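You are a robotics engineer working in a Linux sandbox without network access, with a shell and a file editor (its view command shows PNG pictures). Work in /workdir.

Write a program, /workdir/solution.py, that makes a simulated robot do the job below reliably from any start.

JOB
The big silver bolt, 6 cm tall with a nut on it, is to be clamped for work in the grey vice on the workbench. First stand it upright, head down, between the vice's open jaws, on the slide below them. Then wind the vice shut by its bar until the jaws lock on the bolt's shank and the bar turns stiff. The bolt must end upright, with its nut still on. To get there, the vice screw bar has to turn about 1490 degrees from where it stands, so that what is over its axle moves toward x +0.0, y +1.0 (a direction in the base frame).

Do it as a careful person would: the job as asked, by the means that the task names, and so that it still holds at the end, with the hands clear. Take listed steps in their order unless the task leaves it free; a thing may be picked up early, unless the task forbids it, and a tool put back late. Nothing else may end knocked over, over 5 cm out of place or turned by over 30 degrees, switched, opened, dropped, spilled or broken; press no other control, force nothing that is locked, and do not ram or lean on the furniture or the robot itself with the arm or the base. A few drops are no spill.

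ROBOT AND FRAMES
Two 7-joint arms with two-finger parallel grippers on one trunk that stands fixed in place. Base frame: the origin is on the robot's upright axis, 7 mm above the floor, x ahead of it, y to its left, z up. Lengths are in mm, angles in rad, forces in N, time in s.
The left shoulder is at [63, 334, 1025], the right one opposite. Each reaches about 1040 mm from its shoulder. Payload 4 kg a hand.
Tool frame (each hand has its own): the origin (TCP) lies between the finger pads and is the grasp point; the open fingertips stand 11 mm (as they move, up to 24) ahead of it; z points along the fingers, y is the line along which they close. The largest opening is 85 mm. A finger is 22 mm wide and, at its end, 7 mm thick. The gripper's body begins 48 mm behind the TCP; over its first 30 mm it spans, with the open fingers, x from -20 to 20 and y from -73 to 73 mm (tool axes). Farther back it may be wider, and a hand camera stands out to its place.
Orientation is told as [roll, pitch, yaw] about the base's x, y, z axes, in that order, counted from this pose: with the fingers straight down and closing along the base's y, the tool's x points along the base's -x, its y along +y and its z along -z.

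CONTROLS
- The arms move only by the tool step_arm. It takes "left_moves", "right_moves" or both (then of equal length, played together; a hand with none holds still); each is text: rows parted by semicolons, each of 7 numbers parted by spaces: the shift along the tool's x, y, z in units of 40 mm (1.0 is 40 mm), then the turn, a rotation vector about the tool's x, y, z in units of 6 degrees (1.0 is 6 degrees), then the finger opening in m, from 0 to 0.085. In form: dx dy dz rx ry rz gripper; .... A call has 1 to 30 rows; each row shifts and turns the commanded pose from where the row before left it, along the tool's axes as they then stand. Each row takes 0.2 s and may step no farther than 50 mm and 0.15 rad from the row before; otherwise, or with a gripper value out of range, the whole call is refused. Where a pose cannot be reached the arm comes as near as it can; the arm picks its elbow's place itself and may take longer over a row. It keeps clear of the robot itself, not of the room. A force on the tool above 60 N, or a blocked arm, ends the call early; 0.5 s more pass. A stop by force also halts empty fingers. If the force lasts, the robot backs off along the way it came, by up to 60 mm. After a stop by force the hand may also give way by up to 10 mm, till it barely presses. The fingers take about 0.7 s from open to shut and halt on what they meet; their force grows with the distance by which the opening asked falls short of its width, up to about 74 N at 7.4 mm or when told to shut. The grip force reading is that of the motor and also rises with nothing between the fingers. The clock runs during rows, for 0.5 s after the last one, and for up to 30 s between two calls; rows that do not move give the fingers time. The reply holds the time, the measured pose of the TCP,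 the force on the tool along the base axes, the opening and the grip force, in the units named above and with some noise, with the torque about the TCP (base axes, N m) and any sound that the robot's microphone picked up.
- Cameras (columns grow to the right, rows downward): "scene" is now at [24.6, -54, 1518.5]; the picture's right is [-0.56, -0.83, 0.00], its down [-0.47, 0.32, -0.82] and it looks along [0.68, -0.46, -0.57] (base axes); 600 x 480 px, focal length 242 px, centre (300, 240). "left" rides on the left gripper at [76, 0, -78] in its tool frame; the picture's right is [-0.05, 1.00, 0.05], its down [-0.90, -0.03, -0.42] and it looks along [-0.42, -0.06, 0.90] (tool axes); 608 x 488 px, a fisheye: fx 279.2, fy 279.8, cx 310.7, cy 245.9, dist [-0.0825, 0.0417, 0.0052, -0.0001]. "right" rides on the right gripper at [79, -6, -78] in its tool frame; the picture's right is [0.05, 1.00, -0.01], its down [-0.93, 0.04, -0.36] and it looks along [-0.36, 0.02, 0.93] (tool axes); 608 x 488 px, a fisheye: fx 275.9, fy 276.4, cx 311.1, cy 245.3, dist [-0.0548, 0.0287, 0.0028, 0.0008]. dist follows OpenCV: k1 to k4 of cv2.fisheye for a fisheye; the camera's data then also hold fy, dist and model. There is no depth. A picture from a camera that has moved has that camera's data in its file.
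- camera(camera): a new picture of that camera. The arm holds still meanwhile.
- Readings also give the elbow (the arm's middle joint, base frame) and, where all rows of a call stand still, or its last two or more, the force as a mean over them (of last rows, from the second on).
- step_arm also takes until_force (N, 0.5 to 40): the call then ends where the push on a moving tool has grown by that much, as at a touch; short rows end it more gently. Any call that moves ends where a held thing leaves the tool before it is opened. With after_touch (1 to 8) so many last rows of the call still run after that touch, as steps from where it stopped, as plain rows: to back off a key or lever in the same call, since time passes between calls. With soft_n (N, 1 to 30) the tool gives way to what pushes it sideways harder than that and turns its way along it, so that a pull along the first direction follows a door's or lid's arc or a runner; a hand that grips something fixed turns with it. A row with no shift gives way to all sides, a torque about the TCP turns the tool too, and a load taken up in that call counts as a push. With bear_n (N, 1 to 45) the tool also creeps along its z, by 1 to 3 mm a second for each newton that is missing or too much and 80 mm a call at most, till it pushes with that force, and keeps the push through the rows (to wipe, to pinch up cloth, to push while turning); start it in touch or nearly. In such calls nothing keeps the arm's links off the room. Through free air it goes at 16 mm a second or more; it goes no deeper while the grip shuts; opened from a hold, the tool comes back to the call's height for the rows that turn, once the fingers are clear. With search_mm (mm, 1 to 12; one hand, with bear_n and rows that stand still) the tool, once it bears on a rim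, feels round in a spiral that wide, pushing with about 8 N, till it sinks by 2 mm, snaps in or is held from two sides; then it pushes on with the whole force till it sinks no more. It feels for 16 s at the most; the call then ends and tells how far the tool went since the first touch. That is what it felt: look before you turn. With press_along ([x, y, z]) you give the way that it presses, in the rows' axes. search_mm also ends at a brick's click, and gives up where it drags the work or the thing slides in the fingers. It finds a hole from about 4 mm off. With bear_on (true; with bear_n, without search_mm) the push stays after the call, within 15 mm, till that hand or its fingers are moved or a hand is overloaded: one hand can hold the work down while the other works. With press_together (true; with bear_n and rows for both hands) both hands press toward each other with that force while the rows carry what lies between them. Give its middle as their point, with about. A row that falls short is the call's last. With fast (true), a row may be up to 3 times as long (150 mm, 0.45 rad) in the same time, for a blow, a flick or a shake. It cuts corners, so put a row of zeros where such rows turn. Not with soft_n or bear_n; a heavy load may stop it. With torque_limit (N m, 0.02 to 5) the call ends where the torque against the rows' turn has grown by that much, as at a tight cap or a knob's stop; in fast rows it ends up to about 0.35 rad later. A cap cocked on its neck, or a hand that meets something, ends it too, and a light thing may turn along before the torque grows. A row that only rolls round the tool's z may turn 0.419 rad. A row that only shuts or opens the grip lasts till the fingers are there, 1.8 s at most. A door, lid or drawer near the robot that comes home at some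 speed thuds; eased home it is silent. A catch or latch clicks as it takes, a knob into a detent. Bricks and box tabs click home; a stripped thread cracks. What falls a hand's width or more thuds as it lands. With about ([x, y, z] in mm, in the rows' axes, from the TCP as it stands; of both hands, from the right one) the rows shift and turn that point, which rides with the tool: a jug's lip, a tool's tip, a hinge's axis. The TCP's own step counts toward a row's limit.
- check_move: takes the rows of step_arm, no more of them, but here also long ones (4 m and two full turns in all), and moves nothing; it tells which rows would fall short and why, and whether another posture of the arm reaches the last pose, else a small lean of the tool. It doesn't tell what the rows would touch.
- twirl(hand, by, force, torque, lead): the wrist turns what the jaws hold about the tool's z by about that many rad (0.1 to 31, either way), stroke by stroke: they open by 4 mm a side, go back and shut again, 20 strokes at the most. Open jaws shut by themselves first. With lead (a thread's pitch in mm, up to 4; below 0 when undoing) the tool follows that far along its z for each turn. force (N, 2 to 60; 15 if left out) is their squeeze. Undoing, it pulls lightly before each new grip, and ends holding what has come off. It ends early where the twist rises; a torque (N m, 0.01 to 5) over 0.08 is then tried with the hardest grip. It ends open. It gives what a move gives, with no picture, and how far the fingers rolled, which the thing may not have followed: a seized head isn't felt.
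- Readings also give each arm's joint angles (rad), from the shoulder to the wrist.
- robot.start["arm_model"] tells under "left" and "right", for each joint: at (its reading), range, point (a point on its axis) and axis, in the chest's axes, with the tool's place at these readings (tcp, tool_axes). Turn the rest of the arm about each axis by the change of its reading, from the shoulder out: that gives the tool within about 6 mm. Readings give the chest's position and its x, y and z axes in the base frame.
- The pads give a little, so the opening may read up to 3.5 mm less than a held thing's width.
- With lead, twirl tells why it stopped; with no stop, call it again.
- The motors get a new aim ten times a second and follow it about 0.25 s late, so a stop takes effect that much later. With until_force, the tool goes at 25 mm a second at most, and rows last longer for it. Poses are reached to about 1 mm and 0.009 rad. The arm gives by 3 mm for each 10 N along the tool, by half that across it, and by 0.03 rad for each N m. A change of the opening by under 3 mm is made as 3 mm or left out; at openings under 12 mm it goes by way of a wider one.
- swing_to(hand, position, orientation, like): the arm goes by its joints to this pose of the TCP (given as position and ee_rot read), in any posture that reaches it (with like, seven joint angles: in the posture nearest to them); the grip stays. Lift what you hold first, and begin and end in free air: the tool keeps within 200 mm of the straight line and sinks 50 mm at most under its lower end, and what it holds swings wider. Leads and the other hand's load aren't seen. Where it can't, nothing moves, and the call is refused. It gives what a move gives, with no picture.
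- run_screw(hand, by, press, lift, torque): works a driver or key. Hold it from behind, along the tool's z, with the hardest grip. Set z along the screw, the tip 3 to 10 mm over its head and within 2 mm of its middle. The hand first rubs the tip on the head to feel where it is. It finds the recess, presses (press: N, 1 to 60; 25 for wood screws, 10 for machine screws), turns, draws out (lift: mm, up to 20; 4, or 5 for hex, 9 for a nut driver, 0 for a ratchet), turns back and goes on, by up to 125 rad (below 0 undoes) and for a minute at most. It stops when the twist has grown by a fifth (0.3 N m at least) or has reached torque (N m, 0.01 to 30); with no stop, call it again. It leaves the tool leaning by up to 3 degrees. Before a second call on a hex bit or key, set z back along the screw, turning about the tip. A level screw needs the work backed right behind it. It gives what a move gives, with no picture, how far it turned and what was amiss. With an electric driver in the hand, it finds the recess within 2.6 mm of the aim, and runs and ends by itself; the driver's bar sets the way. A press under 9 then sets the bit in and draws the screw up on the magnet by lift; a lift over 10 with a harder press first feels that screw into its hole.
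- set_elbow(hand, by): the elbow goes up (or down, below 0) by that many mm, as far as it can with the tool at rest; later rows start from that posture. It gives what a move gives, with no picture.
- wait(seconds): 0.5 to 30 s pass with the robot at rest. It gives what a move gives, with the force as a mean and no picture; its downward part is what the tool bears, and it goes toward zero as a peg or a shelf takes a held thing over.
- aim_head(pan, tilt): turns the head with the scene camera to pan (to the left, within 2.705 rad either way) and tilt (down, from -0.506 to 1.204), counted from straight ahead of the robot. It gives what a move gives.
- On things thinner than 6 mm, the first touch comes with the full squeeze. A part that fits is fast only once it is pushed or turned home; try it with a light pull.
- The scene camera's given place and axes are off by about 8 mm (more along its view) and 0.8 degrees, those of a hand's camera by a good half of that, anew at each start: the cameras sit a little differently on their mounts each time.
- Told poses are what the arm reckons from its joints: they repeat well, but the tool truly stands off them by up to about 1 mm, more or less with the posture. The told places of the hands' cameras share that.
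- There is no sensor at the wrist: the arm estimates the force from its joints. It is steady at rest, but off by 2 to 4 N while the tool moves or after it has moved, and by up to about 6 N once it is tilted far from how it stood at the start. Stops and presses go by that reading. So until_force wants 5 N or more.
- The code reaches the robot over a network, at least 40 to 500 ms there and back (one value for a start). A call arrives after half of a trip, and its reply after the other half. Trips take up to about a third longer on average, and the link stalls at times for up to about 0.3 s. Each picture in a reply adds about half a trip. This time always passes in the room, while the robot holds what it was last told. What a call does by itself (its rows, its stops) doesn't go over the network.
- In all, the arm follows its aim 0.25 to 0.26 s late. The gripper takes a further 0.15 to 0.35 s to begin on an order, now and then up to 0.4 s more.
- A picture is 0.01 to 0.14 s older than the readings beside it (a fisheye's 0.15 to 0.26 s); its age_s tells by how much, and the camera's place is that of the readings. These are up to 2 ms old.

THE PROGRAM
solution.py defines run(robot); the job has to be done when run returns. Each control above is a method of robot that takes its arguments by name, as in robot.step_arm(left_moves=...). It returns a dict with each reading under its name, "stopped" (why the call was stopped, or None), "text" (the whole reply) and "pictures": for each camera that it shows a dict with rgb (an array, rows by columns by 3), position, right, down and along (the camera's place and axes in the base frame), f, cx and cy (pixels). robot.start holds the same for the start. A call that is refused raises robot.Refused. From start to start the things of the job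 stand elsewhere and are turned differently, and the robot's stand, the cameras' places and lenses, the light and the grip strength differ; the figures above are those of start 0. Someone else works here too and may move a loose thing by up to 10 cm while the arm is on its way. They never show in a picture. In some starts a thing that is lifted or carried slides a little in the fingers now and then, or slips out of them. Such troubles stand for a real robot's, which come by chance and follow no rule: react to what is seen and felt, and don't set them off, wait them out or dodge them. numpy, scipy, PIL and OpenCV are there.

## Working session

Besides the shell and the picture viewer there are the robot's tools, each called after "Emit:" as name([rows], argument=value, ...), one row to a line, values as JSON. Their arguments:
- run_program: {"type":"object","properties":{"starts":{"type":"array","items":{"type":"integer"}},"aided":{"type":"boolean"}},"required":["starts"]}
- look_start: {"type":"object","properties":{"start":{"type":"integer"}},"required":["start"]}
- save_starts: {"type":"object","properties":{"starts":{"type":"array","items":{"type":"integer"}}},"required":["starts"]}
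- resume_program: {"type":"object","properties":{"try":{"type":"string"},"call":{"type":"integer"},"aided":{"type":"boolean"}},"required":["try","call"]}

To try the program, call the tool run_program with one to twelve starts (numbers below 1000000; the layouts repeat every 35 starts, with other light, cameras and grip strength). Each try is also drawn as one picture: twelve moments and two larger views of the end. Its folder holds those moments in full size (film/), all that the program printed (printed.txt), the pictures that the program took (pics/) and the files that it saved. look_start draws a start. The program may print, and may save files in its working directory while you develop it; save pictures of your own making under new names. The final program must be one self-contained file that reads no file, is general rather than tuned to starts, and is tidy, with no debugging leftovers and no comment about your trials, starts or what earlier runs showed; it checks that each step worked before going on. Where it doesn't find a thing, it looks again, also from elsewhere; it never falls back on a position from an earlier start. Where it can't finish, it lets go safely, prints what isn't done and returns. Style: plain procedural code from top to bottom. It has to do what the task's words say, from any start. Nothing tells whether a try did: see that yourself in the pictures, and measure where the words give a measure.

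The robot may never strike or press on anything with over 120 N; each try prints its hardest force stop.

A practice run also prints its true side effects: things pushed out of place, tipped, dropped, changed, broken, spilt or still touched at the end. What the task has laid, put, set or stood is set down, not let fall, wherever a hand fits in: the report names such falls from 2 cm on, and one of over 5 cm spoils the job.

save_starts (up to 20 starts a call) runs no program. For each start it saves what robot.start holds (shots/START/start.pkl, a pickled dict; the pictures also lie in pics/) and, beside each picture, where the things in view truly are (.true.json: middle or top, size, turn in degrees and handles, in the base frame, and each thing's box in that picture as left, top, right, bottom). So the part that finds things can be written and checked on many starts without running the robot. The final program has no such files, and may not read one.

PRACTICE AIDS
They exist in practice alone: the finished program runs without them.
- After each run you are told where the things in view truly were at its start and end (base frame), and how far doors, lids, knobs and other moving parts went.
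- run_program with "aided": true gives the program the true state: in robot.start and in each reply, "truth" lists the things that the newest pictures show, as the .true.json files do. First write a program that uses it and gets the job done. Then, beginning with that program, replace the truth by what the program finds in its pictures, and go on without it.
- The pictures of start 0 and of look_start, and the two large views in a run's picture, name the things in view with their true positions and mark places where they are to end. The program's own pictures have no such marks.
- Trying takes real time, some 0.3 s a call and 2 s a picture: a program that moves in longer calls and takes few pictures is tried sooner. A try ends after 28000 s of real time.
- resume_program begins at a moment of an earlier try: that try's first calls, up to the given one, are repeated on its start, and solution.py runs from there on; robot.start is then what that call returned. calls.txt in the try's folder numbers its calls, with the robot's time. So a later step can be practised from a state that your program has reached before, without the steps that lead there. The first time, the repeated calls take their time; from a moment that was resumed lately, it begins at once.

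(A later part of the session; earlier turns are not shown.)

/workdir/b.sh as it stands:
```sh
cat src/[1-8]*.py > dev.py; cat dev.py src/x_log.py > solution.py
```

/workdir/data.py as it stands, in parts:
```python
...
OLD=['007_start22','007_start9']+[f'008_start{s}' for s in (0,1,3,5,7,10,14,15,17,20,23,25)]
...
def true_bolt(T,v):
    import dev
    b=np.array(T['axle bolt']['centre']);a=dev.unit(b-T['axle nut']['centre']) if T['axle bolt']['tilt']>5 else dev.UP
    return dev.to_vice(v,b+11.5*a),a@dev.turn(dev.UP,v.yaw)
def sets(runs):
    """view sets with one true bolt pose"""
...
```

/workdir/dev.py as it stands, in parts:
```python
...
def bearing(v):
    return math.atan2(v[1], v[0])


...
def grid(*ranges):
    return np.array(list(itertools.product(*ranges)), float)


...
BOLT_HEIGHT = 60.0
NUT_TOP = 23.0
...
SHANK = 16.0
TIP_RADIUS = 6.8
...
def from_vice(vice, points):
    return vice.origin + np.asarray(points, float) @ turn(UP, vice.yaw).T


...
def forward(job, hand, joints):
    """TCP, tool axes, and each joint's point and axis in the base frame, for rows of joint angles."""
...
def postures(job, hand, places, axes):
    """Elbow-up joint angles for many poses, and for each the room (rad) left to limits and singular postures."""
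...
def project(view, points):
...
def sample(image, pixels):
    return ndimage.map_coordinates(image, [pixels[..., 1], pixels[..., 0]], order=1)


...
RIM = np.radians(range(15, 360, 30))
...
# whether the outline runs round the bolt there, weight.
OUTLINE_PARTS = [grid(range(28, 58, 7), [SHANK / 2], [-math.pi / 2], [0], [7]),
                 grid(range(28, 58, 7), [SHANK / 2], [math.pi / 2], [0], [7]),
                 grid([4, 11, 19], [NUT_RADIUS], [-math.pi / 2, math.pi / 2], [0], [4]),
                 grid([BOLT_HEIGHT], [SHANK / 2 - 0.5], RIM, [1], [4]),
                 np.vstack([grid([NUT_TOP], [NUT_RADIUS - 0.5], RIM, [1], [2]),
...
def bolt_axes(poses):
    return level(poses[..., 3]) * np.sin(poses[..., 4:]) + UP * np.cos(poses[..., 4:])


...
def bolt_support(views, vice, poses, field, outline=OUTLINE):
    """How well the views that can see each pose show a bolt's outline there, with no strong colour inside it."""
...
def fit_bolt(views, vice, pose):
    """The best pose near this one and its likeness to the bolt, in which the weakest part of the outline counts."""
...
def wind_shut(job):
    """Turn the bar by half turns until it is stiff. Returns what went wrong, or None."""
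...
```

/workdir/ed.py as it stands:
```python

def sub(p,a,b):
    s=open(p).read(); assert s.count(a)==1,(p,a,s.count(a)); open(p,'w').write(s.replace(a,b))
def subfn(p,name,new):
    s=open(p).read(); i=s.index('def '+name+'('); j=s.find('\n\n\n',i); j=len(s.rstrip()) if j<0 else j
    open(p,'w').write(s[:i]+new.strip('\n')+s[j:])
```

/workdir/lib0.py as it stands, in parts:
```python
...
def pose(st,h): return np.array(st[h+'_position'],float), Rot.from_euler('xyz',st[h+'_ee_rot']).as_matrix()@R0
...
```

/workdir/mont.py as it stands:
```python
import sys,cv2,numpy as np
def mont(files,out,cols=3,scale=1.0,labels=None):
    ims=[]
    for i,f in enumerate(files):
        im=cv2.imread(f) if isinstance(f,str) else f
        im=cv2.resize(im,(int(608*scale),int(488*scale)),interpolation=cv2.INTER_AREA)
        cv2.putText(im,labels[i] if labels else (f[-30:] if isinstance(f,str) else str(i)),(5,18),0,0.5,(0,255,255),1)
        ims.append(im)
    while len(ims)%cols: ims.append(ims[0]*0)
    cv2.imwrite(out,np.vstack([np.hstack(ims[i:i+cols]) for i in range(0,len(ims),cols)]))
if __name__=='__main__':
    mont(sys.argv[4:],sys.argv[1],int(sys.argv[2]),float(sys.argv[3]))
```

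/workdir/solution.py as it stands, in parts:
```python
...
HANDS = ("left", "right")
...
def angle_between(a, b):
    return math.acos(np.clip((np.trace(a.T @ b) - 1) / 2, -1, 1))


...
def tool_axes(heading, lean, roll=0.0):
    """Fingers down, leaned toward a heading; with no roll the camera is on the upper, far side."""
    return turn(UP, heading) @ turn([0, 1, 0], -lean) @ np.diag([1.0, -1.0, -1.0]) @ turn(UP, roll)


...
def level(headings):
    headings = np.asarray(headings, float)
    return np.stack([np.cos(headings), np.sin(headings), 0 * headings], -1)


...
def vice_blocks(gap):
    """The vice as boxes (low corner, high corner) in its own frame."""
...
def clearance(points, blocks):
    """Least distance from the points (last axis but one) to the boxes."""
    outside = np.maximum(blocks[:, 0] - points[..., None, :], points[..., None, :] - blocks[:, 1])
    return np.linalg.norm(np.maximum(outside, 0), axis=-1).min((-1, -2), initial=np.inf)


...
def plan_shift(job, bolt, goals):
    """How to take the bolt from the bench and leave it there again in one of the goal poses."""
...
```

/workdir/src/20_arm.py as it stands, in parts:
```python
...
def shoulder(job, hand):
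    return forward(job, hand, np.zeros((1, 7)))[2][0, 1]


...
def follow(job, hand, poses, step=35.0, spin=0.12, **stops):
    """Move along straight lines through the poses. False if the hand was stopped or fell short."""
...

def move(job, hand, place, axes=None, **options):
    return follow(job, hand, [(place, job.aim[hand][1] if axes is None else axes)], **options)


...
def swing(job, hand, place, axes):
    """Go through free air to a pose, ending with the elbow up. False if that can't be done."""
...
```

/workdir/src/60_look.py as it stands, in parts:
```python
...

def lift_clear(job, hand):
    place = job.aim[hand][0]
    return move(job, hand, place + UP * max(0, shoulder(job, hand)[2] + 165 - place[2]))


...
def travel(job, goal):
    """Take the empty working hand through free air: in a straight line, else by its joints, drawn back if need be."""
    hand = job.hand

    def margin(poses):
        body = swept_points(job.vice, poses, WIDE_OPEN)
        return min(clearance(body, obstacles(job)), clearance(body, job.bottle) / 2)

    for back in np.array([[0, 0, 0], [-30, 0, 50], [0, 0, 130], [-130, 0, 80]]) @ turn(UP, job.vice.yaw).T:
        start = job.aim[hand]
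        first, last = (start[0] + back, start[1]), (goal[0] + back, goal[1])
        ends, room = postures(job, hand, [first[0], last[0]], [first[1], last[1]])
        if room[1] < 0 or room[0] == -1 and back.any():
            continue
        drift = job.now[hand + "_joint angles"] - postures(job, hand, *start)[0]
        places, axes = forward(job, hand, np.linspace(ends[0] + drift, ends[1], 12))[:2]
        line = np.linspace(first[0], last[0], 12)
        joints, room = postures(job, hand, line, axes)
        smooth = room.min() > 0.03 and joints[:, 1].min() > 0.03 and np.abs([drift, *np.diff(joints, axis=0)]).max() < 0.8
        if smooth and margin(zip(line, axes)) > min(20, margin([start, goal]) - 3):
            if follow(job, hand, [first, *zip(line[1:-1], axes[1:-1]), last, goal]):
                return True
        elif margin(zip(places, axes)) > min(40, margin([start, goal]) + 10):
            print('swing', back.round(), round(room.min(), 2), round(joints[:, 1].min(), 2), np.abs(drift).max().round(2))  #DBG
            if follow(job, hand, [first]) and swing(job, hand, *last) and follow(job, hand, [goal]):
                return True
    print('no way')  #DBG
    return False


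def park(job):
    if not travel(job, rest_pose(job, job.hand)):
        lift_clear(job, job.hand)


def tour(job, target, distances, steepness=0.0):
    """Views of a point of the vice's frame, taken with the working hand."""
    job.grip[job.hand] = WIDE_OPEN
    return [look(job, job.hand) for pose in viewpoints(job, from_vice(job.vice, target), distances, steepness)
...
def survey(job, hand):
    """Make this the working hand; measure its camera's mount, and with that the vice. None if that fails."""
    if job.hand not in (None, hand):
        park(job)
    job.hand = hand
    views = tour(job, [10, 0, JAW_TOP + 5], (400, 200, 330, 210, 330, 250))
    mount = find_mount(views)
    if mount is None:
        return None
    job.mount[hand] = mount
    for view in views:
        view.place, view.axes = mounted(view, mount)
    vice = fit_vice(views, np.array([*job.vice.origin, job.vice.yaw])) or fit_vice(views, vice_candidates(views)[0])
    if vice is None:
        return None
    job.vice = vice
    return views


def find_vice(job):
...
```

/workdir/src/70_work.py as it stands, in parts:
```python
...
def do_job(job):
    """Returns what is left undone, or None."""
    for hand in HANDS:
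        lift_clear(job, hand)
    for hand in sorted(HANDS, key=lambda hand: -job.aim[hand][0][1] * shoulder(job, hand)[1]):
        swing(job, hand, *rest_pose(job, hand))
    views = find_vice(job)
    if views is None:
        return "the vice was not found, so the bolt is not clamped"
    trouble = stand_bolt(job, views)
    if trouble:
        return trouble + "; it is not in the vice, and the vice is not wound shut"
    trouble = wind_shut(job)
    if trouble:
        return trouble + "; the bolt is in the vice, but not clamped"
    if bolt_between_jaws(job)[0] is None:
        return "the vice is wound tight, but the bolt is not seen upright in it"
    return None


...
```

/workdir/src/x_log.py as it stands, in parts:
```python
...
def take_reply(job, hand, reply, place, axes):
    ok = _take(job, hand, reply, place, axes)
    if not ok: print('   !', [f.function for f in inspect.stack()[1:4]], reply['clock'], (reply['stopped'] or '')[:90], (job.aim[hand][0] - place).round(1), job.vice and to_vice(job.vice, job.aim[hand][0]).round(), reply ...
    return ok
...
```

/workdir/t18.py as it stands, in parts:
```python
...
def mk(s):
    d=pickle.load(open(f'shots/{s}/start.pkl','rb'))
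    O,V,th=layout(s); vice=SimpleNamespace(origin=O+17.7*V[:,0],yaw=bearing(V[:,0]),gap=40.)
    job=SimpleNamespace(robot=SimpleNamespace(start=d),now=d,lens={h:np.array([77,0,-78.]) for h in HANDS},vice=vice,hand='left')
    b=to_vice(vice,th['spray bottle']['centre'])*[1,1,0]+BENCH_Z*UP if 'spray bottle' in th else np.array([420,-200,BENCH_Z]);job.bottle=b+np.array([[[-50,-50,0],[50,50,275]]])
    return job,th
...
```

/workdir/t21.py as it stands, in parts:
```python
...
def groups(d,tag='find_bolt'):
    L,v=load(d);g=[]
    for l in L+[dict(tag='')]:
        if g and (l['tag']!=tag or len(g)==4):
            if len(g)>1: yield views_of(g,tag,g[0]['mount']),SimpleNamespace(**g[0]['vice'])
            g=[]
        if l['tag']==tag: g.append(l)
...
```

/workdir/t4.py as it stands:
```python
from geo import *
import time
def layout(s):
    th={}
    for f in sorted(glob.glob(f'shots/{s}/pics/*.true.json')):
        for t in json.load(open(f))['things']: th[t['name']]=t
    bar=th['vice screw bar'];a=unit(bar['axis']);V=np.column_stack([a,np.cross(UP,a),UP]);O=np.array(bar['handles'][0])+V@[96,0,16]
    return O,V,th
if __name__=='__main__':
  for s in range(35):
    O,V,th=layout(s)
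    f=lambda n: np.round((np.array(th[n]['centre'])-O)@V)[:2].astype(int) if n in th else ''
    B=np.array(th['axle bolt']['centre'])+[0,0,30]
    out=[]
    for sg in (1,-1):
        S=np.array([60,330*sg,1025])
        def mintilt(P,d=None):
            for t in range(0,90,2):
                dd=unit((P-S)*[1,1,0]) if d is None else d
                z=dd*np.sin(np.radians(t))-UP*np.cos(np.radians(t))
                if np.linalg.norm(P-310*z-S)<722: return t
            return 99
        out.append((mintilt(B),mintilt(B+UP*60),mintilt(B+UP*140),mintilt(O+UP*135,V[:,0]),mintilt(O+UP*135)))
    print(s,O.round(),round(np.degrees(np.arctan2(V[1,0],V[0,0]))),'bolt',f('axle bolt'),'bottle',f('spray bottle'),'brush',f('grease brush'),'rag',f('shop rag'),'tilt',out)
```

View /workdir/v/a.png

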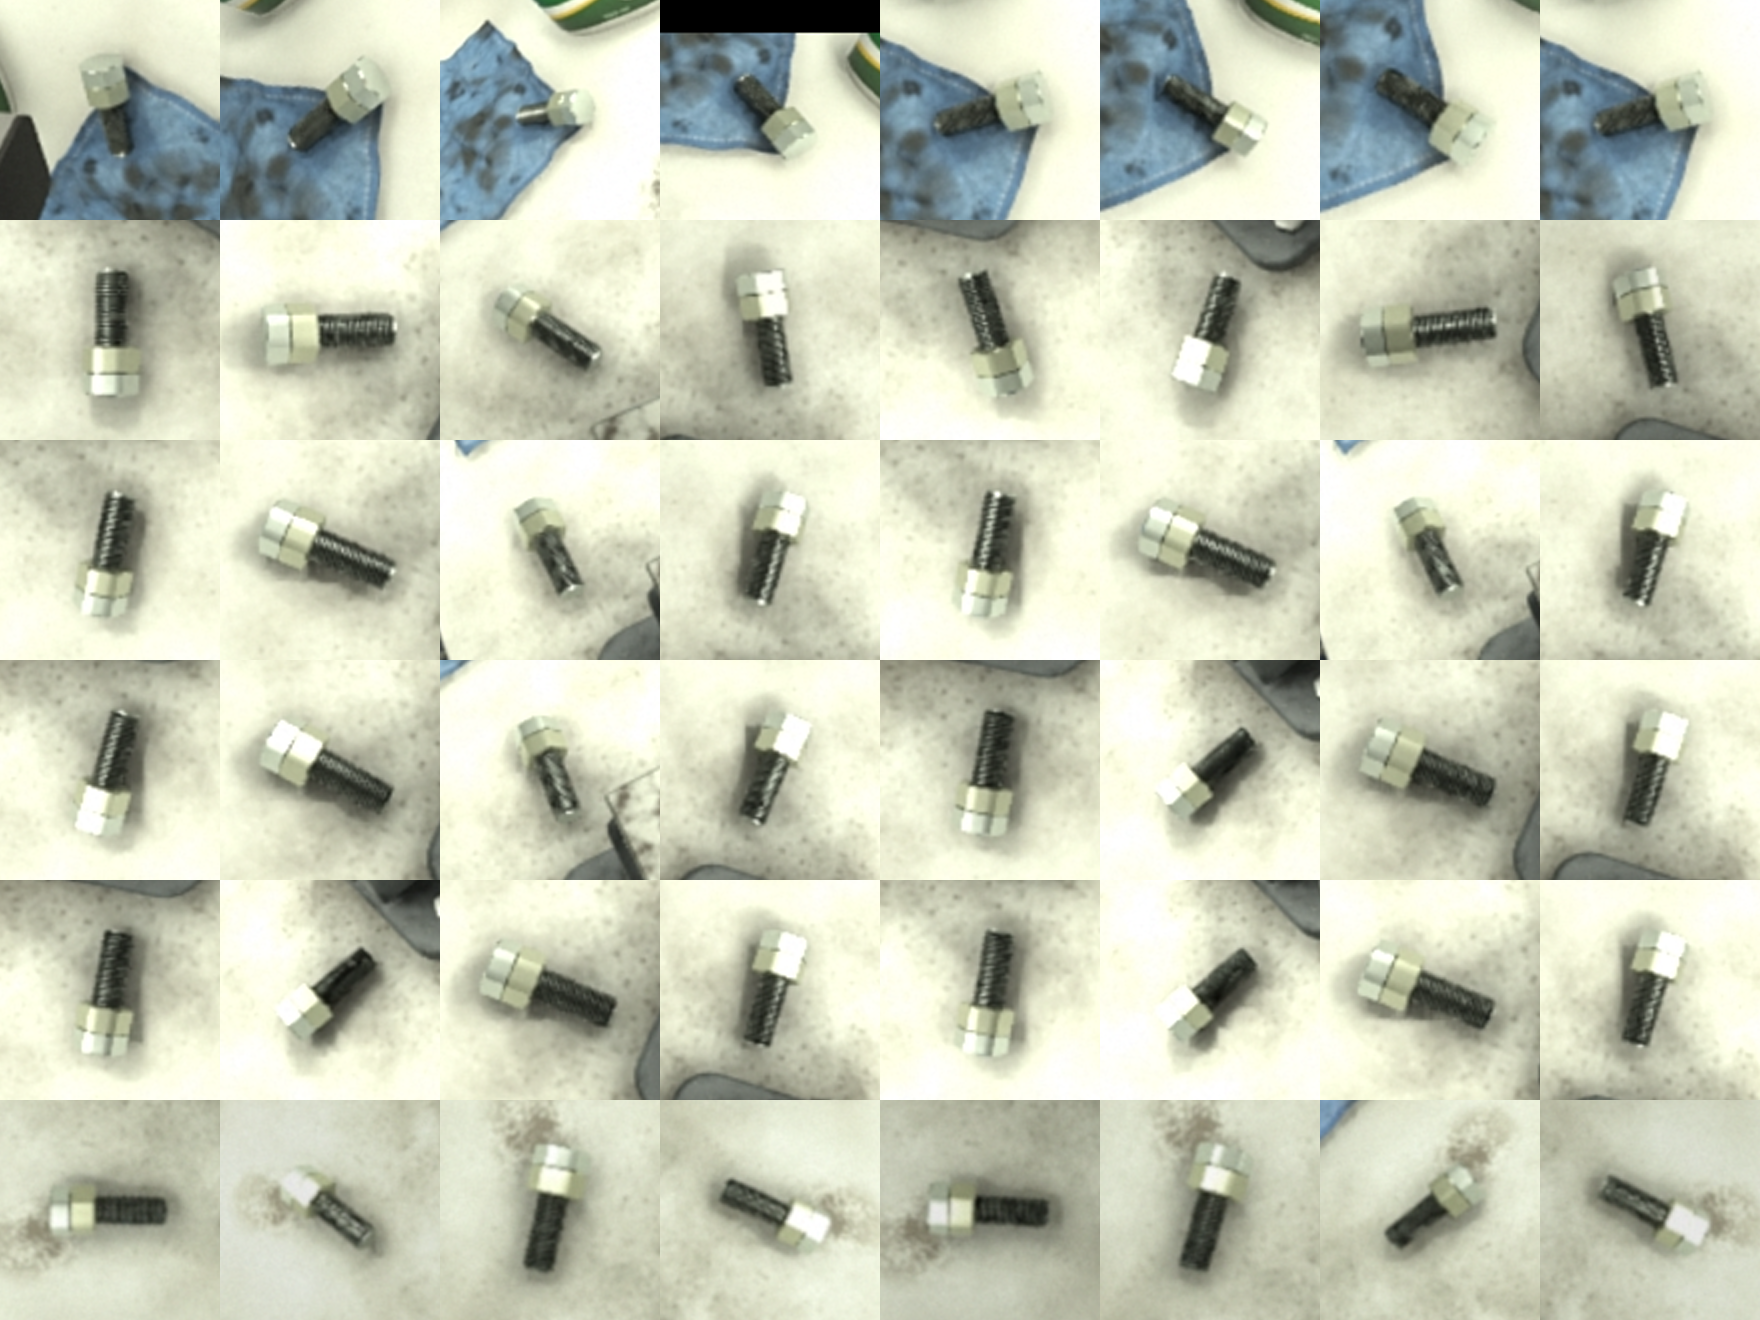

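```bash
cd /workdir && cat > t22.py <<'E'
from t21 import *
import dev
S=[]
for d in ['013_start28','013_start18','013_start26','013_start29','013_start13','013_start21','013_start31','012_start20','012_start12','012_start6']:
    for k,(V,vice) in enumerate(groups(d)):
        b,a=true_bolt(V[0].T,vice)
        if b[2]<0 and np.linalg.norm(true_bolt(V[-1].T,vice)[0]-b)<2: S.append((V,vice,b,a))
def parts(rs,rt,rn,seam):
    face=RIM[np.cos(RIM)>0]
    return [grid(range(28, 58, 7), [rs], [-math.pi / 2], [0], [7]),
                 grid(range(28, 58, 7), [rs], [math.pi / 2], [0], [7]),
                 np.vstack([grid([4, 11, 19], [rn], [-math.pi / 2, math.pi / 2], [0], [4]),grid([10],[rn-.5],face,[1],[seam]),grid([0], [rn], face, [1], [3*(seam>0)])]),
                 grid([BOLT_HEIGHT], [rt], RIM, [1], [4]),
                 np.vstack([grid([NUT_TOP], [rn - 0.5], RIM, [1], [2]),grid([0], [rn], face, [1], [3*(seam==0)])])]
for cfg in [(8,7.5,13,0),(7.5,7,13,0),(7.5,7,13,3),(7.5,7,12.5,3),(7.2,6.8,12.5,3),(7.8,7,12.5,4)]:
    dev.OUTLINE_PARTS=parts(*cfg);dev.bolt_support.__defaults__=(np.vstack(dev.OUTLINE_PARTS),)
    R=[];U=[]
    for V,vice,b,a in S:
        if a[2]>.9:
            p,s=fit_bolt(V,vice,np.r_[b[:2],-20.5,0,0]);U.append((s,np.linalg.norm(p[:2]-b[:2])))
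        else:
            p,s=fit_bolt(V,vice,np.r_[b,bearing(a),1.57]);q,r=fit_bolt(V,vice,np.r_[b,bearing(-a),1.57])
            R.append((s,s-r,np.linalg.norm(p[:3]-b),math.degrees(math.acos(min(1,bolt_axes(p)@a)))))
    print(cfg,'lying',np.mean(R,0),np.min(R,0)[:2],'standing',np.mean(U,0),np.min(U,0)[0].round(2))
E
timeout 550 python t22.py
```

```text
(8, 7.5, 13, 0) lying [0.49 0.19 1.75 3.89] [0.26 0.04] standing [0.44 1.12] 0.35
(7.5, 7, 13, 0) lying [0.5  0.19 1.89 4.01] [0.23 0.04] standing [0.47 0.84] 0.38
(7.5, 7, 13, 3) lying [0.47 0.16 1.87 3.6 ] [0.23 0.07] standing [0.45 0.79] 0.38
(7.5, 7, 12.5, 3) lying [0.47 0.17 1.77 4.11] [0.25 0.06] standing [0.42 0.97] 0.36
(7.2, 6.8, 12.5, 3) lying [0.47 0.17 1.93 3.71] [0.23 0.03] standing [0.43 0.98] 0.36
(7.8, 7, 12.5, 4) lying [0.46 0.17 1.73 4.39] [0.25 0.07] standing [0.42 1.04] 0.36
```

```bash
cd /workdir && python - <<'E'
from ed import *
p='src/40_bolt.py'
sub(p,'''[grid(range(28, 58, 7), [SHANK / 2], [-math.pi / 2], [0], [7]),
                 grid(range(28, 58, 7), [SHANK / 2], [math.pi / 2], [0], [7]),''','''[grid(range(28, 58, 7), [SHANK / 2 - 0.5], [-math.pi / 2], [0], [7]),
                 grid(range(28, 58, 7), [SHANK / 2 - 0.5], [math.pi / 2], [0], [7]),''')
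sub(p,"grid([BOLT_HEIGHT], [SHANK / 2 - 0.5], RIM","grid([BOLT_HEIGHT], [TIP_RADIUS], RIM")
E
sh b.sh; cat > t22.py <<'E'
from t21 import *
import dev
S=[]
for d in ['013_start28','013_start18','013_start26']:
    for k,(V,vice) in enumerate(groups(d)): S.append((V,vice))
for d,tag,V,v in sets(OLD):
    if tag=='lost': S.append((V,v))
def detail(views,vice,pose,sg):
    points = from_vice(vice, pose[:3] + bolt_axes(pose) * sg*35 + grid(*[(-7,0,7)]*3))
    return np.mean([sample(np.abs(view.edges["sharp"]), project(view, points)) for view in views])
for V,vice in S:
    b,a=true_bolt(V[-1].T,vice)
    if a[2]>.9: continue
    p,s=fit_bolt(V,vice,np.r_[b,bearing(a),1.57]);q,r=fit_bolt(V,vice,np.r_[b,bearing(-a),1.57])
    print(b,np.round([s,r,detail(V,vice,p,-1),detail(V,vice,p,1),detail(V,vice,q,1),detail(V,vice,q,-1)],2))
E
timeout 550 python t22.py
```

```text
[348.76 -59.2  -50.88] [0.23 0.07 0.31 0.53 0.42 0.51]
[348.76 -59.2  -50.88] [0.41 0.04 0.34 0.43 0.36 0.44]
[177.96  40.56 -51.86] [0.54 0.38 0.38 0.24 0.4  0.25]
[152.76  76.81 -50.  ] [0.52 0.26 0.4  0.36 0.39 0.37]
[169.94  80.83 -50.  ] [0.48 0.33 0.39 0.23 0.41 0.22]
[169.94  80.83 -50.  ] [0.43 0.33 0.39 0.21 0.39 0.22]
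[165.49  59.15 -50.  ] [0.41 0.37 0.27 0.31 0.29 0.33]
[159.34  52.69 -51.85] [0.56 0.37 0.34 0.27 0.31 0.25]
[159.34  52.69 -51.85] [0.62 0.38 0.31 0.26 0.33 0.26]
[169.56  60.38 -51.81] [0.58 0.4  0.31 0.3  0.32 0.28]
[209.29 -63.25 -50.62] [0.53 0.42 0.41 0.17 0.39 0.19]
[209.29 -63.25 -50.62] [0.54 0.45 0.41 0.17 0.38 0.19]
[ 231.27 -159.45  -50.88] [0.49 0.21 0.52 0.43 0.53 0.54]
[ 231.27 -159.45  -50.88] [0.64 0.4  0.51 0.3  0.54 0.34]
[218.91 -99.95 -50.  ] [0.37 0.17 0.39 0.21 0.38 0.07]
[264.99 -65.45 -50.  ] [0.55 0.4  0.35 0.14 0.18 0.18]
[145.86 -56.79 -51.86] [0.48 0.41 0.43 0.33 0.41 0.36]
[ 378.22 -125.68  -50.  ] [0.39 0.1  0.62 0.33 0.62 0.47]
[-16.3  -99.83 -56.5 ] [0.44 0.29 0.45 0.19 0.44 0.18]
```

```bash
cd /workdir && python - <<'E'
s=open('t22.py').read()
s=s[:s.index("    print(b,np")]+'''    face=RIM[np.cos(RIM)>0.5]
    P=[grid([3,8,14,19], [13], [-math.pi / 2, math.pi / 2], [0], [4]),grid([10],[12.5],face,[1],[4]),grid([0], [12.5], RIM, [1], [4]),grid([3,7,14,19], [12.5], np.radians(range(-90,91,30)), [0], [4])]
    print(b,round(s-r,2),*[bolt_support(V,vice,np.array([p,q]),'sharp',x) for x in P])
'''
open('t22.py','w').write(s)
E
timeout 550 python t22.py
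```

```text
[348.76 -59.2  -50.88] 0.16 [0.41 0.1 ] [ 0.09 -0.38] [ 0.2  -0.01] [ 0.29 -0.01]
[348.76 -59.2  -50.88] 0.36 [ 0.36 -0.23] [ 0.17 -0.19] [0.14 0.03] [ 0.24 -0.2 ]
[177.96  40.56 -51.86] 0.17 [0.27 0.04] [0.31 0.06] [0.13 0.04] [0.13 0.  ]
[152.76  76.81 -50.  ] 0.25 [ 0.34 -0.17] [0.23 0.21] [0.01 0.2 ] [ 0.2  -0.13]
[169.94  80.83 -50.  ] 0.15 [0.34 0.02] [0.16 0.08] [-0.01  0.02] [ 0.17 -0.01]
[169.94  80.83 -50.  ] 0.1 [0.35 0.01] [0.09 0.04] [-0.04  0.02] [ 0.17 -0.02]
[165.49  59.15 -50.  ] 0.04 [0.27 0.09] [0.03 0.07] [-0.06  0.07] [ 0.06 -0.02]
[159.34  52.69 -51.85] 0.2 [ 0.32 -0.04] [0.18 0.12] [0.02 0.23] [ 0.21 -0.11]
[159.34  52.69 -51.85] 0.25 [ 0.34 -0.08] [0.23 0.08] [0.04 0.23] [ 0.22 -0.15]
[169.56  60.38 -51.81] 0.19 [0.36 0.03] [0.16 0.1 ] [0.01 0.04] [ 0.22 -0.05]
[209.29 -63.25 -50.62] 0.11 [0.18 0.04] [0.04 0.04] [ 0.12 -0.  ] [ 0.15 -0.03]
[209.29 -63.25 -50.62] 0.09 [0.2  0.05] [0.17 0.1 ] [ 0.2  -0.01] [ 0.17 -0.02]
[ 231.27 -159.45  -50.88] 0.28 [ 0.24 -0.18] [0.09 0.27] [0.39 0.07] [ 0.2 -0.2]
[ 231.27 -159.45  -50.88] 0.25 [ 0.25 -0.07] [0.28 0.16] [0.36 0.16] [ 0.17 -0.09]
[218.91 -99.95 -50.  ] 0.2 [ 0.37 -0.08] [0.11 0.02] [0.32 0.01] [ 0.2  -0.05]
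[264.99 -65.45 -50.  ] 0.14 [0.42 0.07] [-0.02  0.08] [0.04 0.01] [0.15 0.04]
[145.86 -56.79 -51.86] 0.07 [0.14 0.13] [ 0.15 -0.05] [ 0.18 -0.02] [0.14 0.02]
[ 378.22 -125.68  -50.  ] 0.29 [ 0.4 -0.1] [ 0.2  -0.04] [0.2  0.08] [0.17 0.04]
[-16.3  -99.83 -56.5 ] 0.15 [ 0.39 -0.05] [ 0.06 -0.02] [0.29 0.05] [ 0.22 -0.03]
```

```bash
cd /workdir && python - <<'E'
from ed import *
p='src/60_look.py'
subfn(p,'rest_pose','''
def rest_pose(job, hand, height):
    """In front of the shoulder and over it, with the hand's camera toward the bench."""
    home = shoulder(job, hand)
    return home + [320, 0, height], tool_axes(-0.3 * np.sign(home[1]), 0.5 + height / 700)
''')
sub(p,'''            if follow(job, hand, [first, *zip(line[1:-1], axes[1:-1]), last, goal]):
                return True
''','''            if follow_or_return(job, hand, [first, *zip(line[1:-1], axes[1:-1]), last, goal]):
                return True
''')
subfn(p,'park','''
def park(job):
    """Take the working hand back and up, out of the other arm's way."""
    if travel(job, rest_pose(job, job.hand, OVERVIEW_HEIGHT)):
        move(job, job.hand, *rest_pose(job, job.hand, STOW_HEIGHT))
    else:
        lift_clear(job, job.hand)
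''')
sub(p,'''def lift_clear(job, hand):''','''OVERVIEW_HEIGHT = 215.0
STOW_HEIGHT = 520.0


def lift_clear(job, hand):''')
sub(p,'''    if job.hand not in (None, hand):
        park(job)
    job.hand = hand
''','''    if job.hand is None:
        idle = HANDS[hand == HANDS[0]]
        move(job, idle, *rest_pose(job, idle, STOW_HEIGHT))
    else:
        park(job)
        move(job, hand, *rest_pose(job, hand, OVERVIEW_HEIGHT))
    job.hand = hand
''')
sub(p,'''                return views
            park(job)
''','''                return views
''')
sub('src/70_work.py',"swing(job, hand, *rest_pose(job, hand))","swing(job, hand, *rest_pose(job, hand, OVERVIEW_HEIGHT))")
sub('src/20_arm.py','''def move(job,''','''def follow_or_return(job, hand, poses):
    """Like follow, but a hand that doesn't get through goes back the way it came."""
    path = [job.aim[hand], *poses]
    if follow(job, hand, poses):
        return True
    place, axes = job.aim[hand]
    nearest = np.argmin([math.dist(place, pose[0]) + 200 * angle_between(axes, pose[1]) for pose in path])
    follow(job, hand, path[max(nearest - 1, 0)::-1])
    return False


def move(job,''')
p='src/x_log.py'
sub(p,"(reply['stopped'] or '')[:90]","(reply['stopped'] or '').replace('the force on the tool changed by as much as was asked','force on')[11:].split(';')[0]")
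sub(p,"[f.function for f in inspect.stack()[1:4]], reply","[f.function for f in inspect.stack()[1:6] if f.function not in ('follow','move','follow_or_return')][0], reply")
E
cat > src/x_lay.py <<'E'


_piv, _laid = plan_into_vice, []
def plan_into_vice(job, bolt):
    rng = np.random.default_rng(int(abs(job.vice.origin[0]) * 1000))
    while len(_laid) < 12:
        pose = np.r_[bolt[:2] + rng.uniform(20, 130) * level(rng.uniform(0, 6.3))[:2], -50, rng.uniform(0, 6.3), math.pi / 2]
        pts = pose[:3] + bolt_axes(pose) * grid([-30, -10, 10])
        if clearance(pts, vice_blocks(40)) < 16 or clearance(pts, job.bottle) < 8 or pts[:, 0].min() < 10: continue
        _laid.append(0)
        plan = plan_shift(job, np.r_[bolt[:3], rng.uniform(-.5, .5), 0], [pose])
        if plan:
            _laid.extend([0] * 12); return plan
    return _piv(job, bolt)
E
sh b.sh; cat src/x_lay.py >> solution.py
```

```text
(no output)
```

Emit:
run_program(starts=[24,26,28,32,33,34,7,17], aided=true)

```text
start 24: the program ran to its end; ended at 390 s after 139 calls; force stops 0; side effects: none; picture: runs/015_start24/film.png
truly, at the start (base frame, mm): axle bolt middle [852.0, -65.0, 881.0], turned -41.0 degrees; vice screw bar middle [535.0, 61.0, 897.0], turned to 2280.0 degrees (shut 0.0, open 200.0); vice jaw middle [631.0, 50.0, 913.0], slid to 38.0 (shut 0.0, open 80.0); scouring pad middle [716.0, -322.0, 856.0]
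truly, at the end (base frame, mm): axle bolt middle [639.0, 49.0, 943.0], turned -21.0 degrees; vice screw bar middle [561.0, 58.0, 897.0], turned to 703.0 degrees (shut 0.0, open 200.0)
truly, parts that move: vice screw bar turns from 0 (shut) to 200 (open) degrees: 2280 at the start, 703 to 2280 on the way, 703 at the end; vice jaw slides from 0 (shut) to 80 (open) mm: 38 at the start, 11.7 to 38 on the way, 11.7 at the end; spray bottle trigger turns from 0 (shut) to 20 (open) degrees: -0 at the start, -0 to -0 on the way, -0 at the end; cleaner power switch turns from -9 (shut) to 9 (open) degrees: -9 at the start, -9 to -9 on the way, -9 at the end; cleaner start button slides from 0 (shut) to 2 (open) mm: -0 at the start, -0 to -0 on the way, -0 at the end; cleaner timer dial turns from 0 (shut) to 180 (open) degrees: 0 at the start, 0 to 0 on the way, 0 at the end
Done: the bolt stands clamped in the vice.

start 26: the program ran to its end; ended at 587 s after 216 calls; force stops 0; side effects: none; picture: runs/015_start26/film.png
truly, at the start (base frame, mm): axle bolt middle [715.0, 47.0, 887.0], turned -23.0 degrees; vice jaws top [521.0, -50.0, 919.0], turned -48.0 degrees; vice screw bar middle [452.0, -114.0, 903.0], turned to 2280.0 degrees (shut 0.0, open 200.0); vice jaw middle [524.0, -48.0, 920.0], slid to 38.0 (shut 0.0, open 80.0); axle nut middle [715.0, 47.0, 874.0], turned -23.0 degrees; spray bottle trigger middle [832.0, 67.0, 1082.0], turned to -0.0 degrees (shut 0.0, open 20.0); grease brush middle [761.0, -80.0, 866.0], turned 10.0 degrees; shop rag middle [807.0, 246.0, 859.0], its own corners [[668.0, 231.0, 858.0], [827.0, 112.0, 860.0], [945.0, 265.0, 859.0], [794.0, 385.0, 859.0]], 100% lying open; spray bottle middle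 [868.0, 60.0, 992.0], turned -10.0 degrees
truly, at the end (base frame, mm): axle bolt middle [529.0, -43.0, 949.0], turned -123.0 degrees; vice jaws top [521.0, -50.0, 919.0], turned -48.0 degrees; vice screw bar middle [471.0, -96.0, 903.0], turned to 702.9 degrees (shut 0.0, open 200.0)
truly, parts that move: vice screw bar turns from 0 (shut) to 200 (open) degrees: 2280 at the start, 702.9 to 2280 on the way, 702.9 at the end; vice jaw slides from 0 (shut) to 80 (open) mm: 38 at the start, 11.7 to 38 on the way, 11.7 at the end; spray bottle trigger turns from 0 (shut) to 20 (open) degrees: -0 at the start, -0 to -0 on the way, -0 at the end; cleaner power switch turns from -9 (shut) to 9 (open) degrees: -9 at the start, -9 to -9 on the way, -9 at the end; cleaner start button slides from 0 (shut) to 2 (open) mm: -0 at the start, -0 to -0 on the way, -0 at the end
Done: the bolt stands clamped in the vice.

start 28: the program ran to its end; ended at 450 s after 165 calls; force stops 0; side effects: none; picture: runs/015_start28/film.png
truly, at the start (base frame, mm): axle bolt middle [707.0, 27.0, 881.0], turned 164.0 degrees; vice screw bar middle [419.0, -104.0, 897.0], turned to 2280.0 degrees (shut 0.0, open 200.0); ink pad middle [639.0, 569.0, 957.0], turned -70.0 degrees; pivot plate card middle [591.0, 716.0, 951.0], turned -71.0 degrees; vice jaw middle [491.0, -39.0, 913.0], slid to 38.0 (shut 0.0, open 80.0); link rod card middle [464.0, 816.0, 951.0], turned -53.0 degrees; top tool cabinet drawer middle [525.0, 778.0, 863.0], slid to 0.0 (shut 0.0, open 375.0); rubber stamp middle [726.0, 724.0, 990.0], turned -73.0 degrees; second tool cabinet drawer middle [525.0, 778.0, 770.0], slid to 0.0 (shut 0.0, open 375.0); axle nut middle [707.0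, 27.0, 867.0], turned 164.0 degrees
truly, at the end (base frame, mm): axle bolt middle [497.0, -34.0, 943.0], turned 177.0 degrees; vice jaws top [489.0, -41.0, 913.0], turned -48.0 degrees; vice screw bar middle [438.0, -86.0, 897.0], turned to 703.2 degrees (shut 0.0, open 200.0)
truly, parts that move: vice screw bar turns from 0 (shut) to 200 (open) degrees: 2280 at the start, 703.2 to 2280 on the way, 703.2 at the end; vice jaw slides from 0 (shut) to 80 (open) mm: 38 at the start, 11.7 to 38 on the way, 11.7 at the end; top tool cabinet drawer slides from 0 (shut) to 375 (open) mm: 0 at the start, 0 to 0 on the way, 0 at the end; second tool cabinet drawer slides from 0 (shut) to 375 (open) mm: 0 at the start, 0 to 0 on the way, 0 at the end; spray bottle trigger turns from 0 (shut) to 20 (open) degrees: -0 at the start, -0 to -0 on the way, -0 at the end; cleaner power switch turns from -9 (shut) to 9 (open) degrees: -9 at the start, -9 to -9 on the way, -9 at the end; cleaner start button slides from 0 (shut) to 2 (open) mm: -0 at the start, -0 to -0 on the way, -0 at the end; cleaner timer dial turns from 0 (shut) to 180 (open) degrees: 0 at the start, 0 to 0 on the way, 0 at the end
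Done: the bolt stands clamped in the vice.

start 32: the program ran to its end; ended at 396 s after 138 calls; force stops 0; side effects: none; picture: runs/015_start32/film.png
truly, at the start (base frame, mm): axle bolt middle [644.0, -147.0, 894.0], turned 75.0 degrees; vice jaws top [473.0, 27.0, 926.0], turned -131.0 degrees; vice screw bar middle [403.0, 89.0, 910.0], turned to 2280.0 degrees (shut 0.0, open 200.0); vice jaw middle [476.0, 25.0, 926.0], slid to 38.0 (shut 0.0, open 80.0); spray bottle trigger middle [607.0, -341.0, 1089.0], turned to -0.0 degrees (shut 0.0, open 20.0); grease brush middle [483.0, -232.0, 872.0], turned -3.0 degrees; scouring pad middle [332.0, -329.0, 869.0]; axle nut middle [644.0, -147.0, 881.0], turned 75.0 degrees; spray bottle middle [595.0, -376.0, 999.0], turned -109.0 degrees
truly, at the end (base frame, mm): axle bolt middle [483.0, 21.0, 956.0], turned 64.0 degrees; vice screw bar middle [422.0, 72.0, 910.0], turned to 702.6 degrees (shut 0.0, open 200.0)
truly, parts that move: vice screw bar turns from 0 (shut) to 200 (open) degrees: 2280 at the start, 702.6 to 2280 on the way, 702.6 at the end; vice jaw slides from 0 (shut) to 80 (open) mm: 38 at the start, 11.7 to 38 on the way, 11.7 at the end; spray bottle trigger turns from 0 (shut) to 20 (open) degrees: -0 at the start, -0 to -0 on the way, -0 at the end; cleaner power switch turns from -9 (shut) to 9 (open) degrees: -9 at the start, -9 to -9 on the way, -9 at the end; cleaner start button slides from 0 (shut) to 2 (open) mm: -0 at the start, -0 to -0 on the way, -0 at the end; cleaner lid turns from 0 (shut) to 105 (open) degrees: -0 at the start, -0 to -0 on the way, -0 at the end; cleaner timer dial turns from 0 (shut) to 180 (open) degrees: 0 at the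 start, 0 to 0 on the way, 0 at the end
Done: the bolt stands clamped in the vice.

start 33: the program ran to its end; ended at 361 s after 140 calls; force stops 0; side effects: none; picture: runs/015_start33/film.png
truly, at the start (base frame, mm): axle bolt middle [525.0, -2.0, 889.0], turned 98.0 degrees; vice jaws top [369.0, 37.0, 921.0], turned -50.0 degrees; vice screw bar middle [297.0, -23.0, 905.0], turned to 2280.0 degrees (shut 0.0, open 200.0); vice jaw middle [371.0, 39.0, 922.0], slid to 38.0 (shut 0.0, open 80.0); axle nut middle [525.0, -2.0, 876.0], turned 98.0 degrees; spray bottle trigger middle [733.0, 166.0, 1085.0], turned to -0.0 degrees (shut 0.0, open 20.0); scouring pad middle [698.0, -157.0, 864.0]; grease brush middle [668.0, -10.0, 868.0], turned 33.0 degrees
truly, at the end (base frame, mm): axle bolt middle [378.0, 43.0, 951.0], turned 85.0 degrees; vice screw bar middle [317.0, -6.0, 905.0], turned to 702.8 degrees (shut 0.0, open 200.0)
truly, parts that move: vice screw bar turns from 0 (shut) to 200 (open) degrees: 2280 at the start, 702.8 to 2280 on the way, 702.8 at the end; vice jaw slides from 0 (shut) to 80 (open) mm: 38 at the start, 11.7 to 38 on the way, 11.7 at the end; spray bottle trigger turns from 0 (shut) to 20 (open) degrees: -0 at the start, -0 to -0 on the way, -0 at the end; cleaner power switch turns from -9 (shut) to 9 (open) degrees: -9 at the start, -9 to -9 on the way, -9 at the end
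Done: the bolt stands clamped in the vice.

start 34: the program ran to its end; ended at 393 s after 145 calls; force stops 0; side effects: none; picture: runs/015_start34/film.png
truly, at the start (base frame, mm): axle bolt middle [481.0, -142.0, 885.0], turned -28.0 degrees; vice jaws top [457.0, 37.0, 917.0], turned -129.0 degrees; vice screw bar middle [384.0, 97.0, 901.0], turned to 2280.0 degrees (shut 0.0, open 200.0); axle nut middle [481.0, -142.0, 872.0], turned -28.0 degrees; spray bottle trigger middle [668.0, -301.0, 1080.0], turned to -0.0 degrees (shut 0.0, open 20.0); vice jaw middle [459.0, 35.0, 918.0], slid to 38.0 (shut 0.0, open 80.0); grease brush middle [474.0, -278.0, 864.0], turned -31.0 degrees; scouring pad middle [329.0, -323.0, 860.0]; spray bottle middle [680.0, -336.0, 990.0], turned -70.0 degrees; grease tin middle [483.0, -491.0, 875.0], turned -140.0 degrees; cleaner power switch middle [584.0, -524.0, 915.0], turned to -9.0 degrees (shut -9.0, open 9.0)
truly, at the end (base frame, mm): axle bolt middle [466.0, 30.0, 947.0], turned -24.0 degrees; vice screw bar middle [404.0, 80.0, 901.0], turned to 702.9 degrees (shut 0.0, open 200.0)
truly, parts that move: vice screw bar turns from 0 (shut) to 200 (open) degrees: 2280 at the start, 702.9 to 2280 on the way, 702.9 at the end; spray bottle trigger turns from 0 (shut) to 20 (open) degrees: -0 at the start, -0 to -0 on the way, -0 at the end; vice jaw slides from 0 (shut) to 80 (open) mm: 38 at the start, 11.7 to 38 on the way, 11.7 at the end; cleaner power switch turns from -9 (shut) to 9 (open) degrees: -9 at the start, -9 to -9 on the way, -9 at the end; cleaner lid turns from 0 (shut) to 105 (open) degrees: -0 at the start, -0 to -0 on the way, -0 at the end; cleaner start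 button slides from 0 (shut) to 2 (open) mm: -0 at the start, -0 to -0 on the way, -0 at the end; cleaner timer dial turns from 0 (shut) to 180 (open) degrees: 0 at the start, 0 to 0 on the way, 0 at the end
Done: the bolt stands clamped in the vice.

start 7: the program ran to its end; ended at 402 s after 157 calls; force stops 0; side effects: none; picture: runs/015_start7/film.png
truly, at the start (base frame, mm): axle bolt middle [919.0, -4.0, 890.0], turned -84.0 degrees; vice screw bar middle [588.0, -116.0, 906.0], turned to 2280.0 degrees (shut 0.0, open 200.0); vice jaw middle [662.0, -53.0, 922.0], slid to 38.0 (shut 0.0, open 80.0)
truly, at the end (base frame, mm): axle bolt middle [668.0, -48.0, 952.0], turned -35.0 degrees; vice screw bar middle [608.0, -99.0, 906.0], turned to 702.8 degrees (shut 0.0, open 200.0)
truly, parts that move: vice screw bar turns from 0 (shut) to 200 (open) degrees: 2280 at the start, 702.8 to 2280 on the way, 702.8 at the end; vice jaw slides from 0 (shut) to 80 (open) mm: 38 at the start, 11.7 to 38 on the way, 11.7 at the end; spray bottle trigger turns from 0 (shut) to 20 (open) degrees: -0 at the start, -0 to -0 on the way, -0 at the end; cleaner power switch turns from -9 (shut) to 9 (open) degrees: -9 at the start, -9 to -9 on the way, -9 at the end; cleaner start button slides from 0 (shut) to 2 (open) mm: -0 at the start, -0 to -0 on the way, -0 at the end; cleaner timer dial turns from 0 (shut) to 180 (open) degrees: 0 at the start, 0 to 0 on the way, 0 at the end; cleaner lid turns from 0 (shut) to 105 (open) degrees: -0 at the start, -0 to -0 on the way, -0 at the end
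Done: the bolt stands clamped in the vice.

start 17: the program ran to its end; ended at 370 s after 140 calls; force stops 0; side effects: none; picture: runs/015_start17/film.png
truly, at the start (base frame, mm): axle bolt middle [771.0, -3.0, 900.0], turned 155.0 degrees; vice jaws top [715.0, 146.0, 932.0], turned -91.0 degrees; vice screw bar middle [620.0, 147.0, 916.0], turned to 2280.0 degrees (shut 0.0, open 200.0)
truly, at the end (base frame, mm): axle bolt middle [726.0, 145.0, 962.0], turned -166.0 degrees; vice jaws top [715.0, 146.0, 932.0], turned -91.0 degrees; vice screw bar middle [647.0, 147.0, 916.0], turned to 703.0 degrees (shut 0.0, open 200.0)
truly, parts that move: vice screw bar turns from 0 (shut) to 200 (open) degrees: 2280 at the start, 703 to 2280 on the way, 703 at the end; vice jaw slides from 0 (shut) to 80 (open) mm: 38 at the start, 11.7 to 38 on the way, 11.7 at the end; spray bottle trigger turns from 0 (shut) to 20 (open) degrees: -0 at the start, -0 to -0 on the way, -0 at the end; cleaner power switch turns from -9 (shut) to 9 (open) degrees: -9 at the start, -9 to -9 on the way, -9 at the end
Done: the bolt stands clamped in the vice.
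```

```bash
cd /workdir; cat > p.sh <<'E'
for d in "$@"; do echo == $d; grep '^plan\|^transfer\|  ! \|no way\|refused\|^Not\|^check.* 0.[01][0-9]*$\|^check.* -0.[0-9]*$\|Error' $d/out.txt | grep -v 'set_down.*force on\|wind_shut.*force on' | cut -c1-${W:-130}; done
E
sh p.sh runs/015_*
```

```text
== runs/015_start17
plan left [-45.  24.] 16.5
transfer True [-25.  -0. 127.]
== runs/015_start24
plan left [-15.  36.] 20
transfer True [-28.  -0. 127.]
== runs/015_start26
plan left [-15.  36.] 15.6
   ! transfer 126.2 row 9 (left hand): the held thing left the tool [  -0.2   -0.5 -106.2] [182. -57.  50.] [0.9, -0.7, -0.8] 0.0 
transfer False [182. -57. 127.]
plan left (16.0, 0.04, 45, array([ 170. , -100. ,  -20.5,    4.5,    0. ]), -0.57) 5.8
transfer True [174. -85. 127.]
plan left [-60.  24.] 13.4
transfer True [-25.  -0. 127.]
== runs/015_start28
plan left [-15.  20.] 20
transfer True [-23.  -0. 127.]
== runs/015_start32
plan right [0. 8.] 20
transfer True [-22.   1. 127.]
== runs/015_start33
refused it found no way there; nothing moved
refused it found no way there; nothing moved
no way
plan left [0. 8.] 19.7
transfer True [-21.  -0. 127.]
== runs/015_start34
   ! travel 48.7  [ 20.3  12.7 -11.9] [-126. -131.  173.] [-0.2, -2.4, -0.2] 85.2 [1.613, 0.244, -0.093, 1.983, 1.11, 1.375, -1.73
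   ! travel 54.2  [ 4.3 36.1 33.2] [-153. -123.  218.] [0.3, -0.8, -0.4] 85.2 [1.634, 0.251, -0.099, 1.782, 1.044, 1.506, -1.613]
refused it found no way there; nothing moved
   ! travel 61.0  [11.3 -9.4 -8.7] [-207.  -28.  320.] [-1.8, -3.1, -1.6] 85.2 [1.648, 0.777, 0.452, 0.468, 0.653, 2.054, -1.477]
no way
plan right [0. 8.] 20
transfer True [-21.   0. 127.]
== runs/015_start7
no way
plan left [-45.  56.] 20
transfer True [-31.   0. 127.]
no way
```

```bash
cd /workdir && cat > t23.py <<'E'
from t18 import *
job,th=mk(34)
for q in ([1.613, 0.244, -0.093, 1.983, 1.11, 1.375, -1.73],[1.634, 0.251, -0.099, 1.782, 1.044, 1.506, -1.613],[1.648, 0.777, 0.452, 0.468, 0.653, 2.054, -1.477]):
    t,r,p,a=forward(job,'right',np.array([q]));print(t.round(),p[0,[3,5]].round().tolist())
for h in (215,520):
    q=postures(job,'left',*rest_pose(job,'left',h));t,r,p,a=forward(job,'left',q[0][None]);print(q,t.round(),p[0,[3,5]].round().tolist())
E
python t23.py; grep -v 'true bolt\|stroke' runs/015_start33/out.txt | cut -c1-100 | head -14;  grep -v 'true bolt\|stroke' runs/015_start7/out.txt | cut -c1-100
```

```text
[[ 288.   18. 1092.]] [[61.0, -229.0, 1433.0], [18.0, 17.0, 1242.0]]
[[ 273.   41. 1138.]] [[59.0, -226.0, 1432.0], [5.0, 50.0, 1293.0]]
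[[ 292.  148. 1239.]] [[43.0, -34.0, 1323.0], [77.0, 260.0, 1431.0]]
(array([-0.6 , -0.45,  0.  ,  1.86, -0.64,  1.23,  0.96]), array(0.67)) [[ 380.  335. 1240.]] [[-93.0, 231.0, 1404.0], [166.0, 401.0, 1454.0]]
(array([-1.17, -0.3 ,  0.  ,  1.11, -1.26,  1.73,  0.81]), array(0.32)) [[ 380.  335. 1545.]] [[6.0, 216.0, 1426.0], [100.0, 422.0, 1644.0]]
cand [1.8  0.52 0.46]
swing [0. 0. 0.] 0.17 -0.45 0.03
swing [0. 0. 0.] 0.01 0.21 0.11
refused it found no way there; nothing moved
swing [-23. -19.  50.] -0.15 0.24 0.11
refused it found no way there; nothing moved
no way
fit 0.58 0.51 [ 1.37 -3.45 -9.62  0.01]
bolt [  76.4375 -130.5   ] 4 [([75.6, -130.2, -20.5, 0.0, 0.0], 0.54), ([-17.9, 54.7, -20.5, 0.0, 0.
plan left [0. 8.] 19.7
check [0.6 0.2 0.  0.  0. ] 0.55
check [ 0.8 -0.4  0.   0.   0. ] 0.55
   ! set_down 126.5 row 8 (left hand): force on [ 1.  -0.  15.1] [-21.  -1.  58.] [0.3, -1.6, 0.2] 1
   ! set_down 127.9 row 4 (left hand): force on [ 0.6 -0.  15.1] [-21.  -0.  58.] [-0.3, -1.6, 0.0] 
cand [1.42 0.74 0.45]
swing [0. 0. 0.] 0.52 -0.45 0.01
swing [0. 0. 0.] 0.4 0.21 0.9
fit 0.55 0.57 [ 22.37   6.44 -14.     0.02]
no way
bolt [ 213.875  -129.5625] 3 [([213.1, -128.9, -20.5, 0.0, 0.0], 0.47), ([28.4, -92.7, -20.5, 0.0, 0
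plan left [-45.  56.] 20
check [-2.8  1.1  0.   0.   0. ] 0.42
check [-2.1  1.1  0.   0.   0. ] 0.53
   ! set_down 122.0 row 7 (left hand): force on [ 0.2  0.4 15.3] [-31.   0.  73.] [1.2, 0.5, 1.6] 14
   ! set_down 123.7 row 6 (left hand): force on [ 0.1  0.3 15.3] [-31.   0.  73.] [1.4, 0.3, 1.3] 14
seated [0.1 0.3 0.3]
transfer True [-31.   0. 127.]
no way
tip [-22.125  -0.375  61.75 ] 0.7
swing [0. 0. 0.] 0.29 -0.45 0.03
swing [0. 0. 0.] 0.38 -0.45 0.05
fit 0.49 0.55 [-0.48 -0.3   0.12  0.01]
   ! wind_shut 369.1 row 24 (right hand): force on [-2.8  0.6 20.3] [-101.   56.   -6.] [-1.4, 0.5, 
tip [-7.125 -0.25  59.5  ] 0.53
swing [0. 0. 0.] 0.29 -0.45 0.42
Done: the bolt stands clamped in the vice.
```

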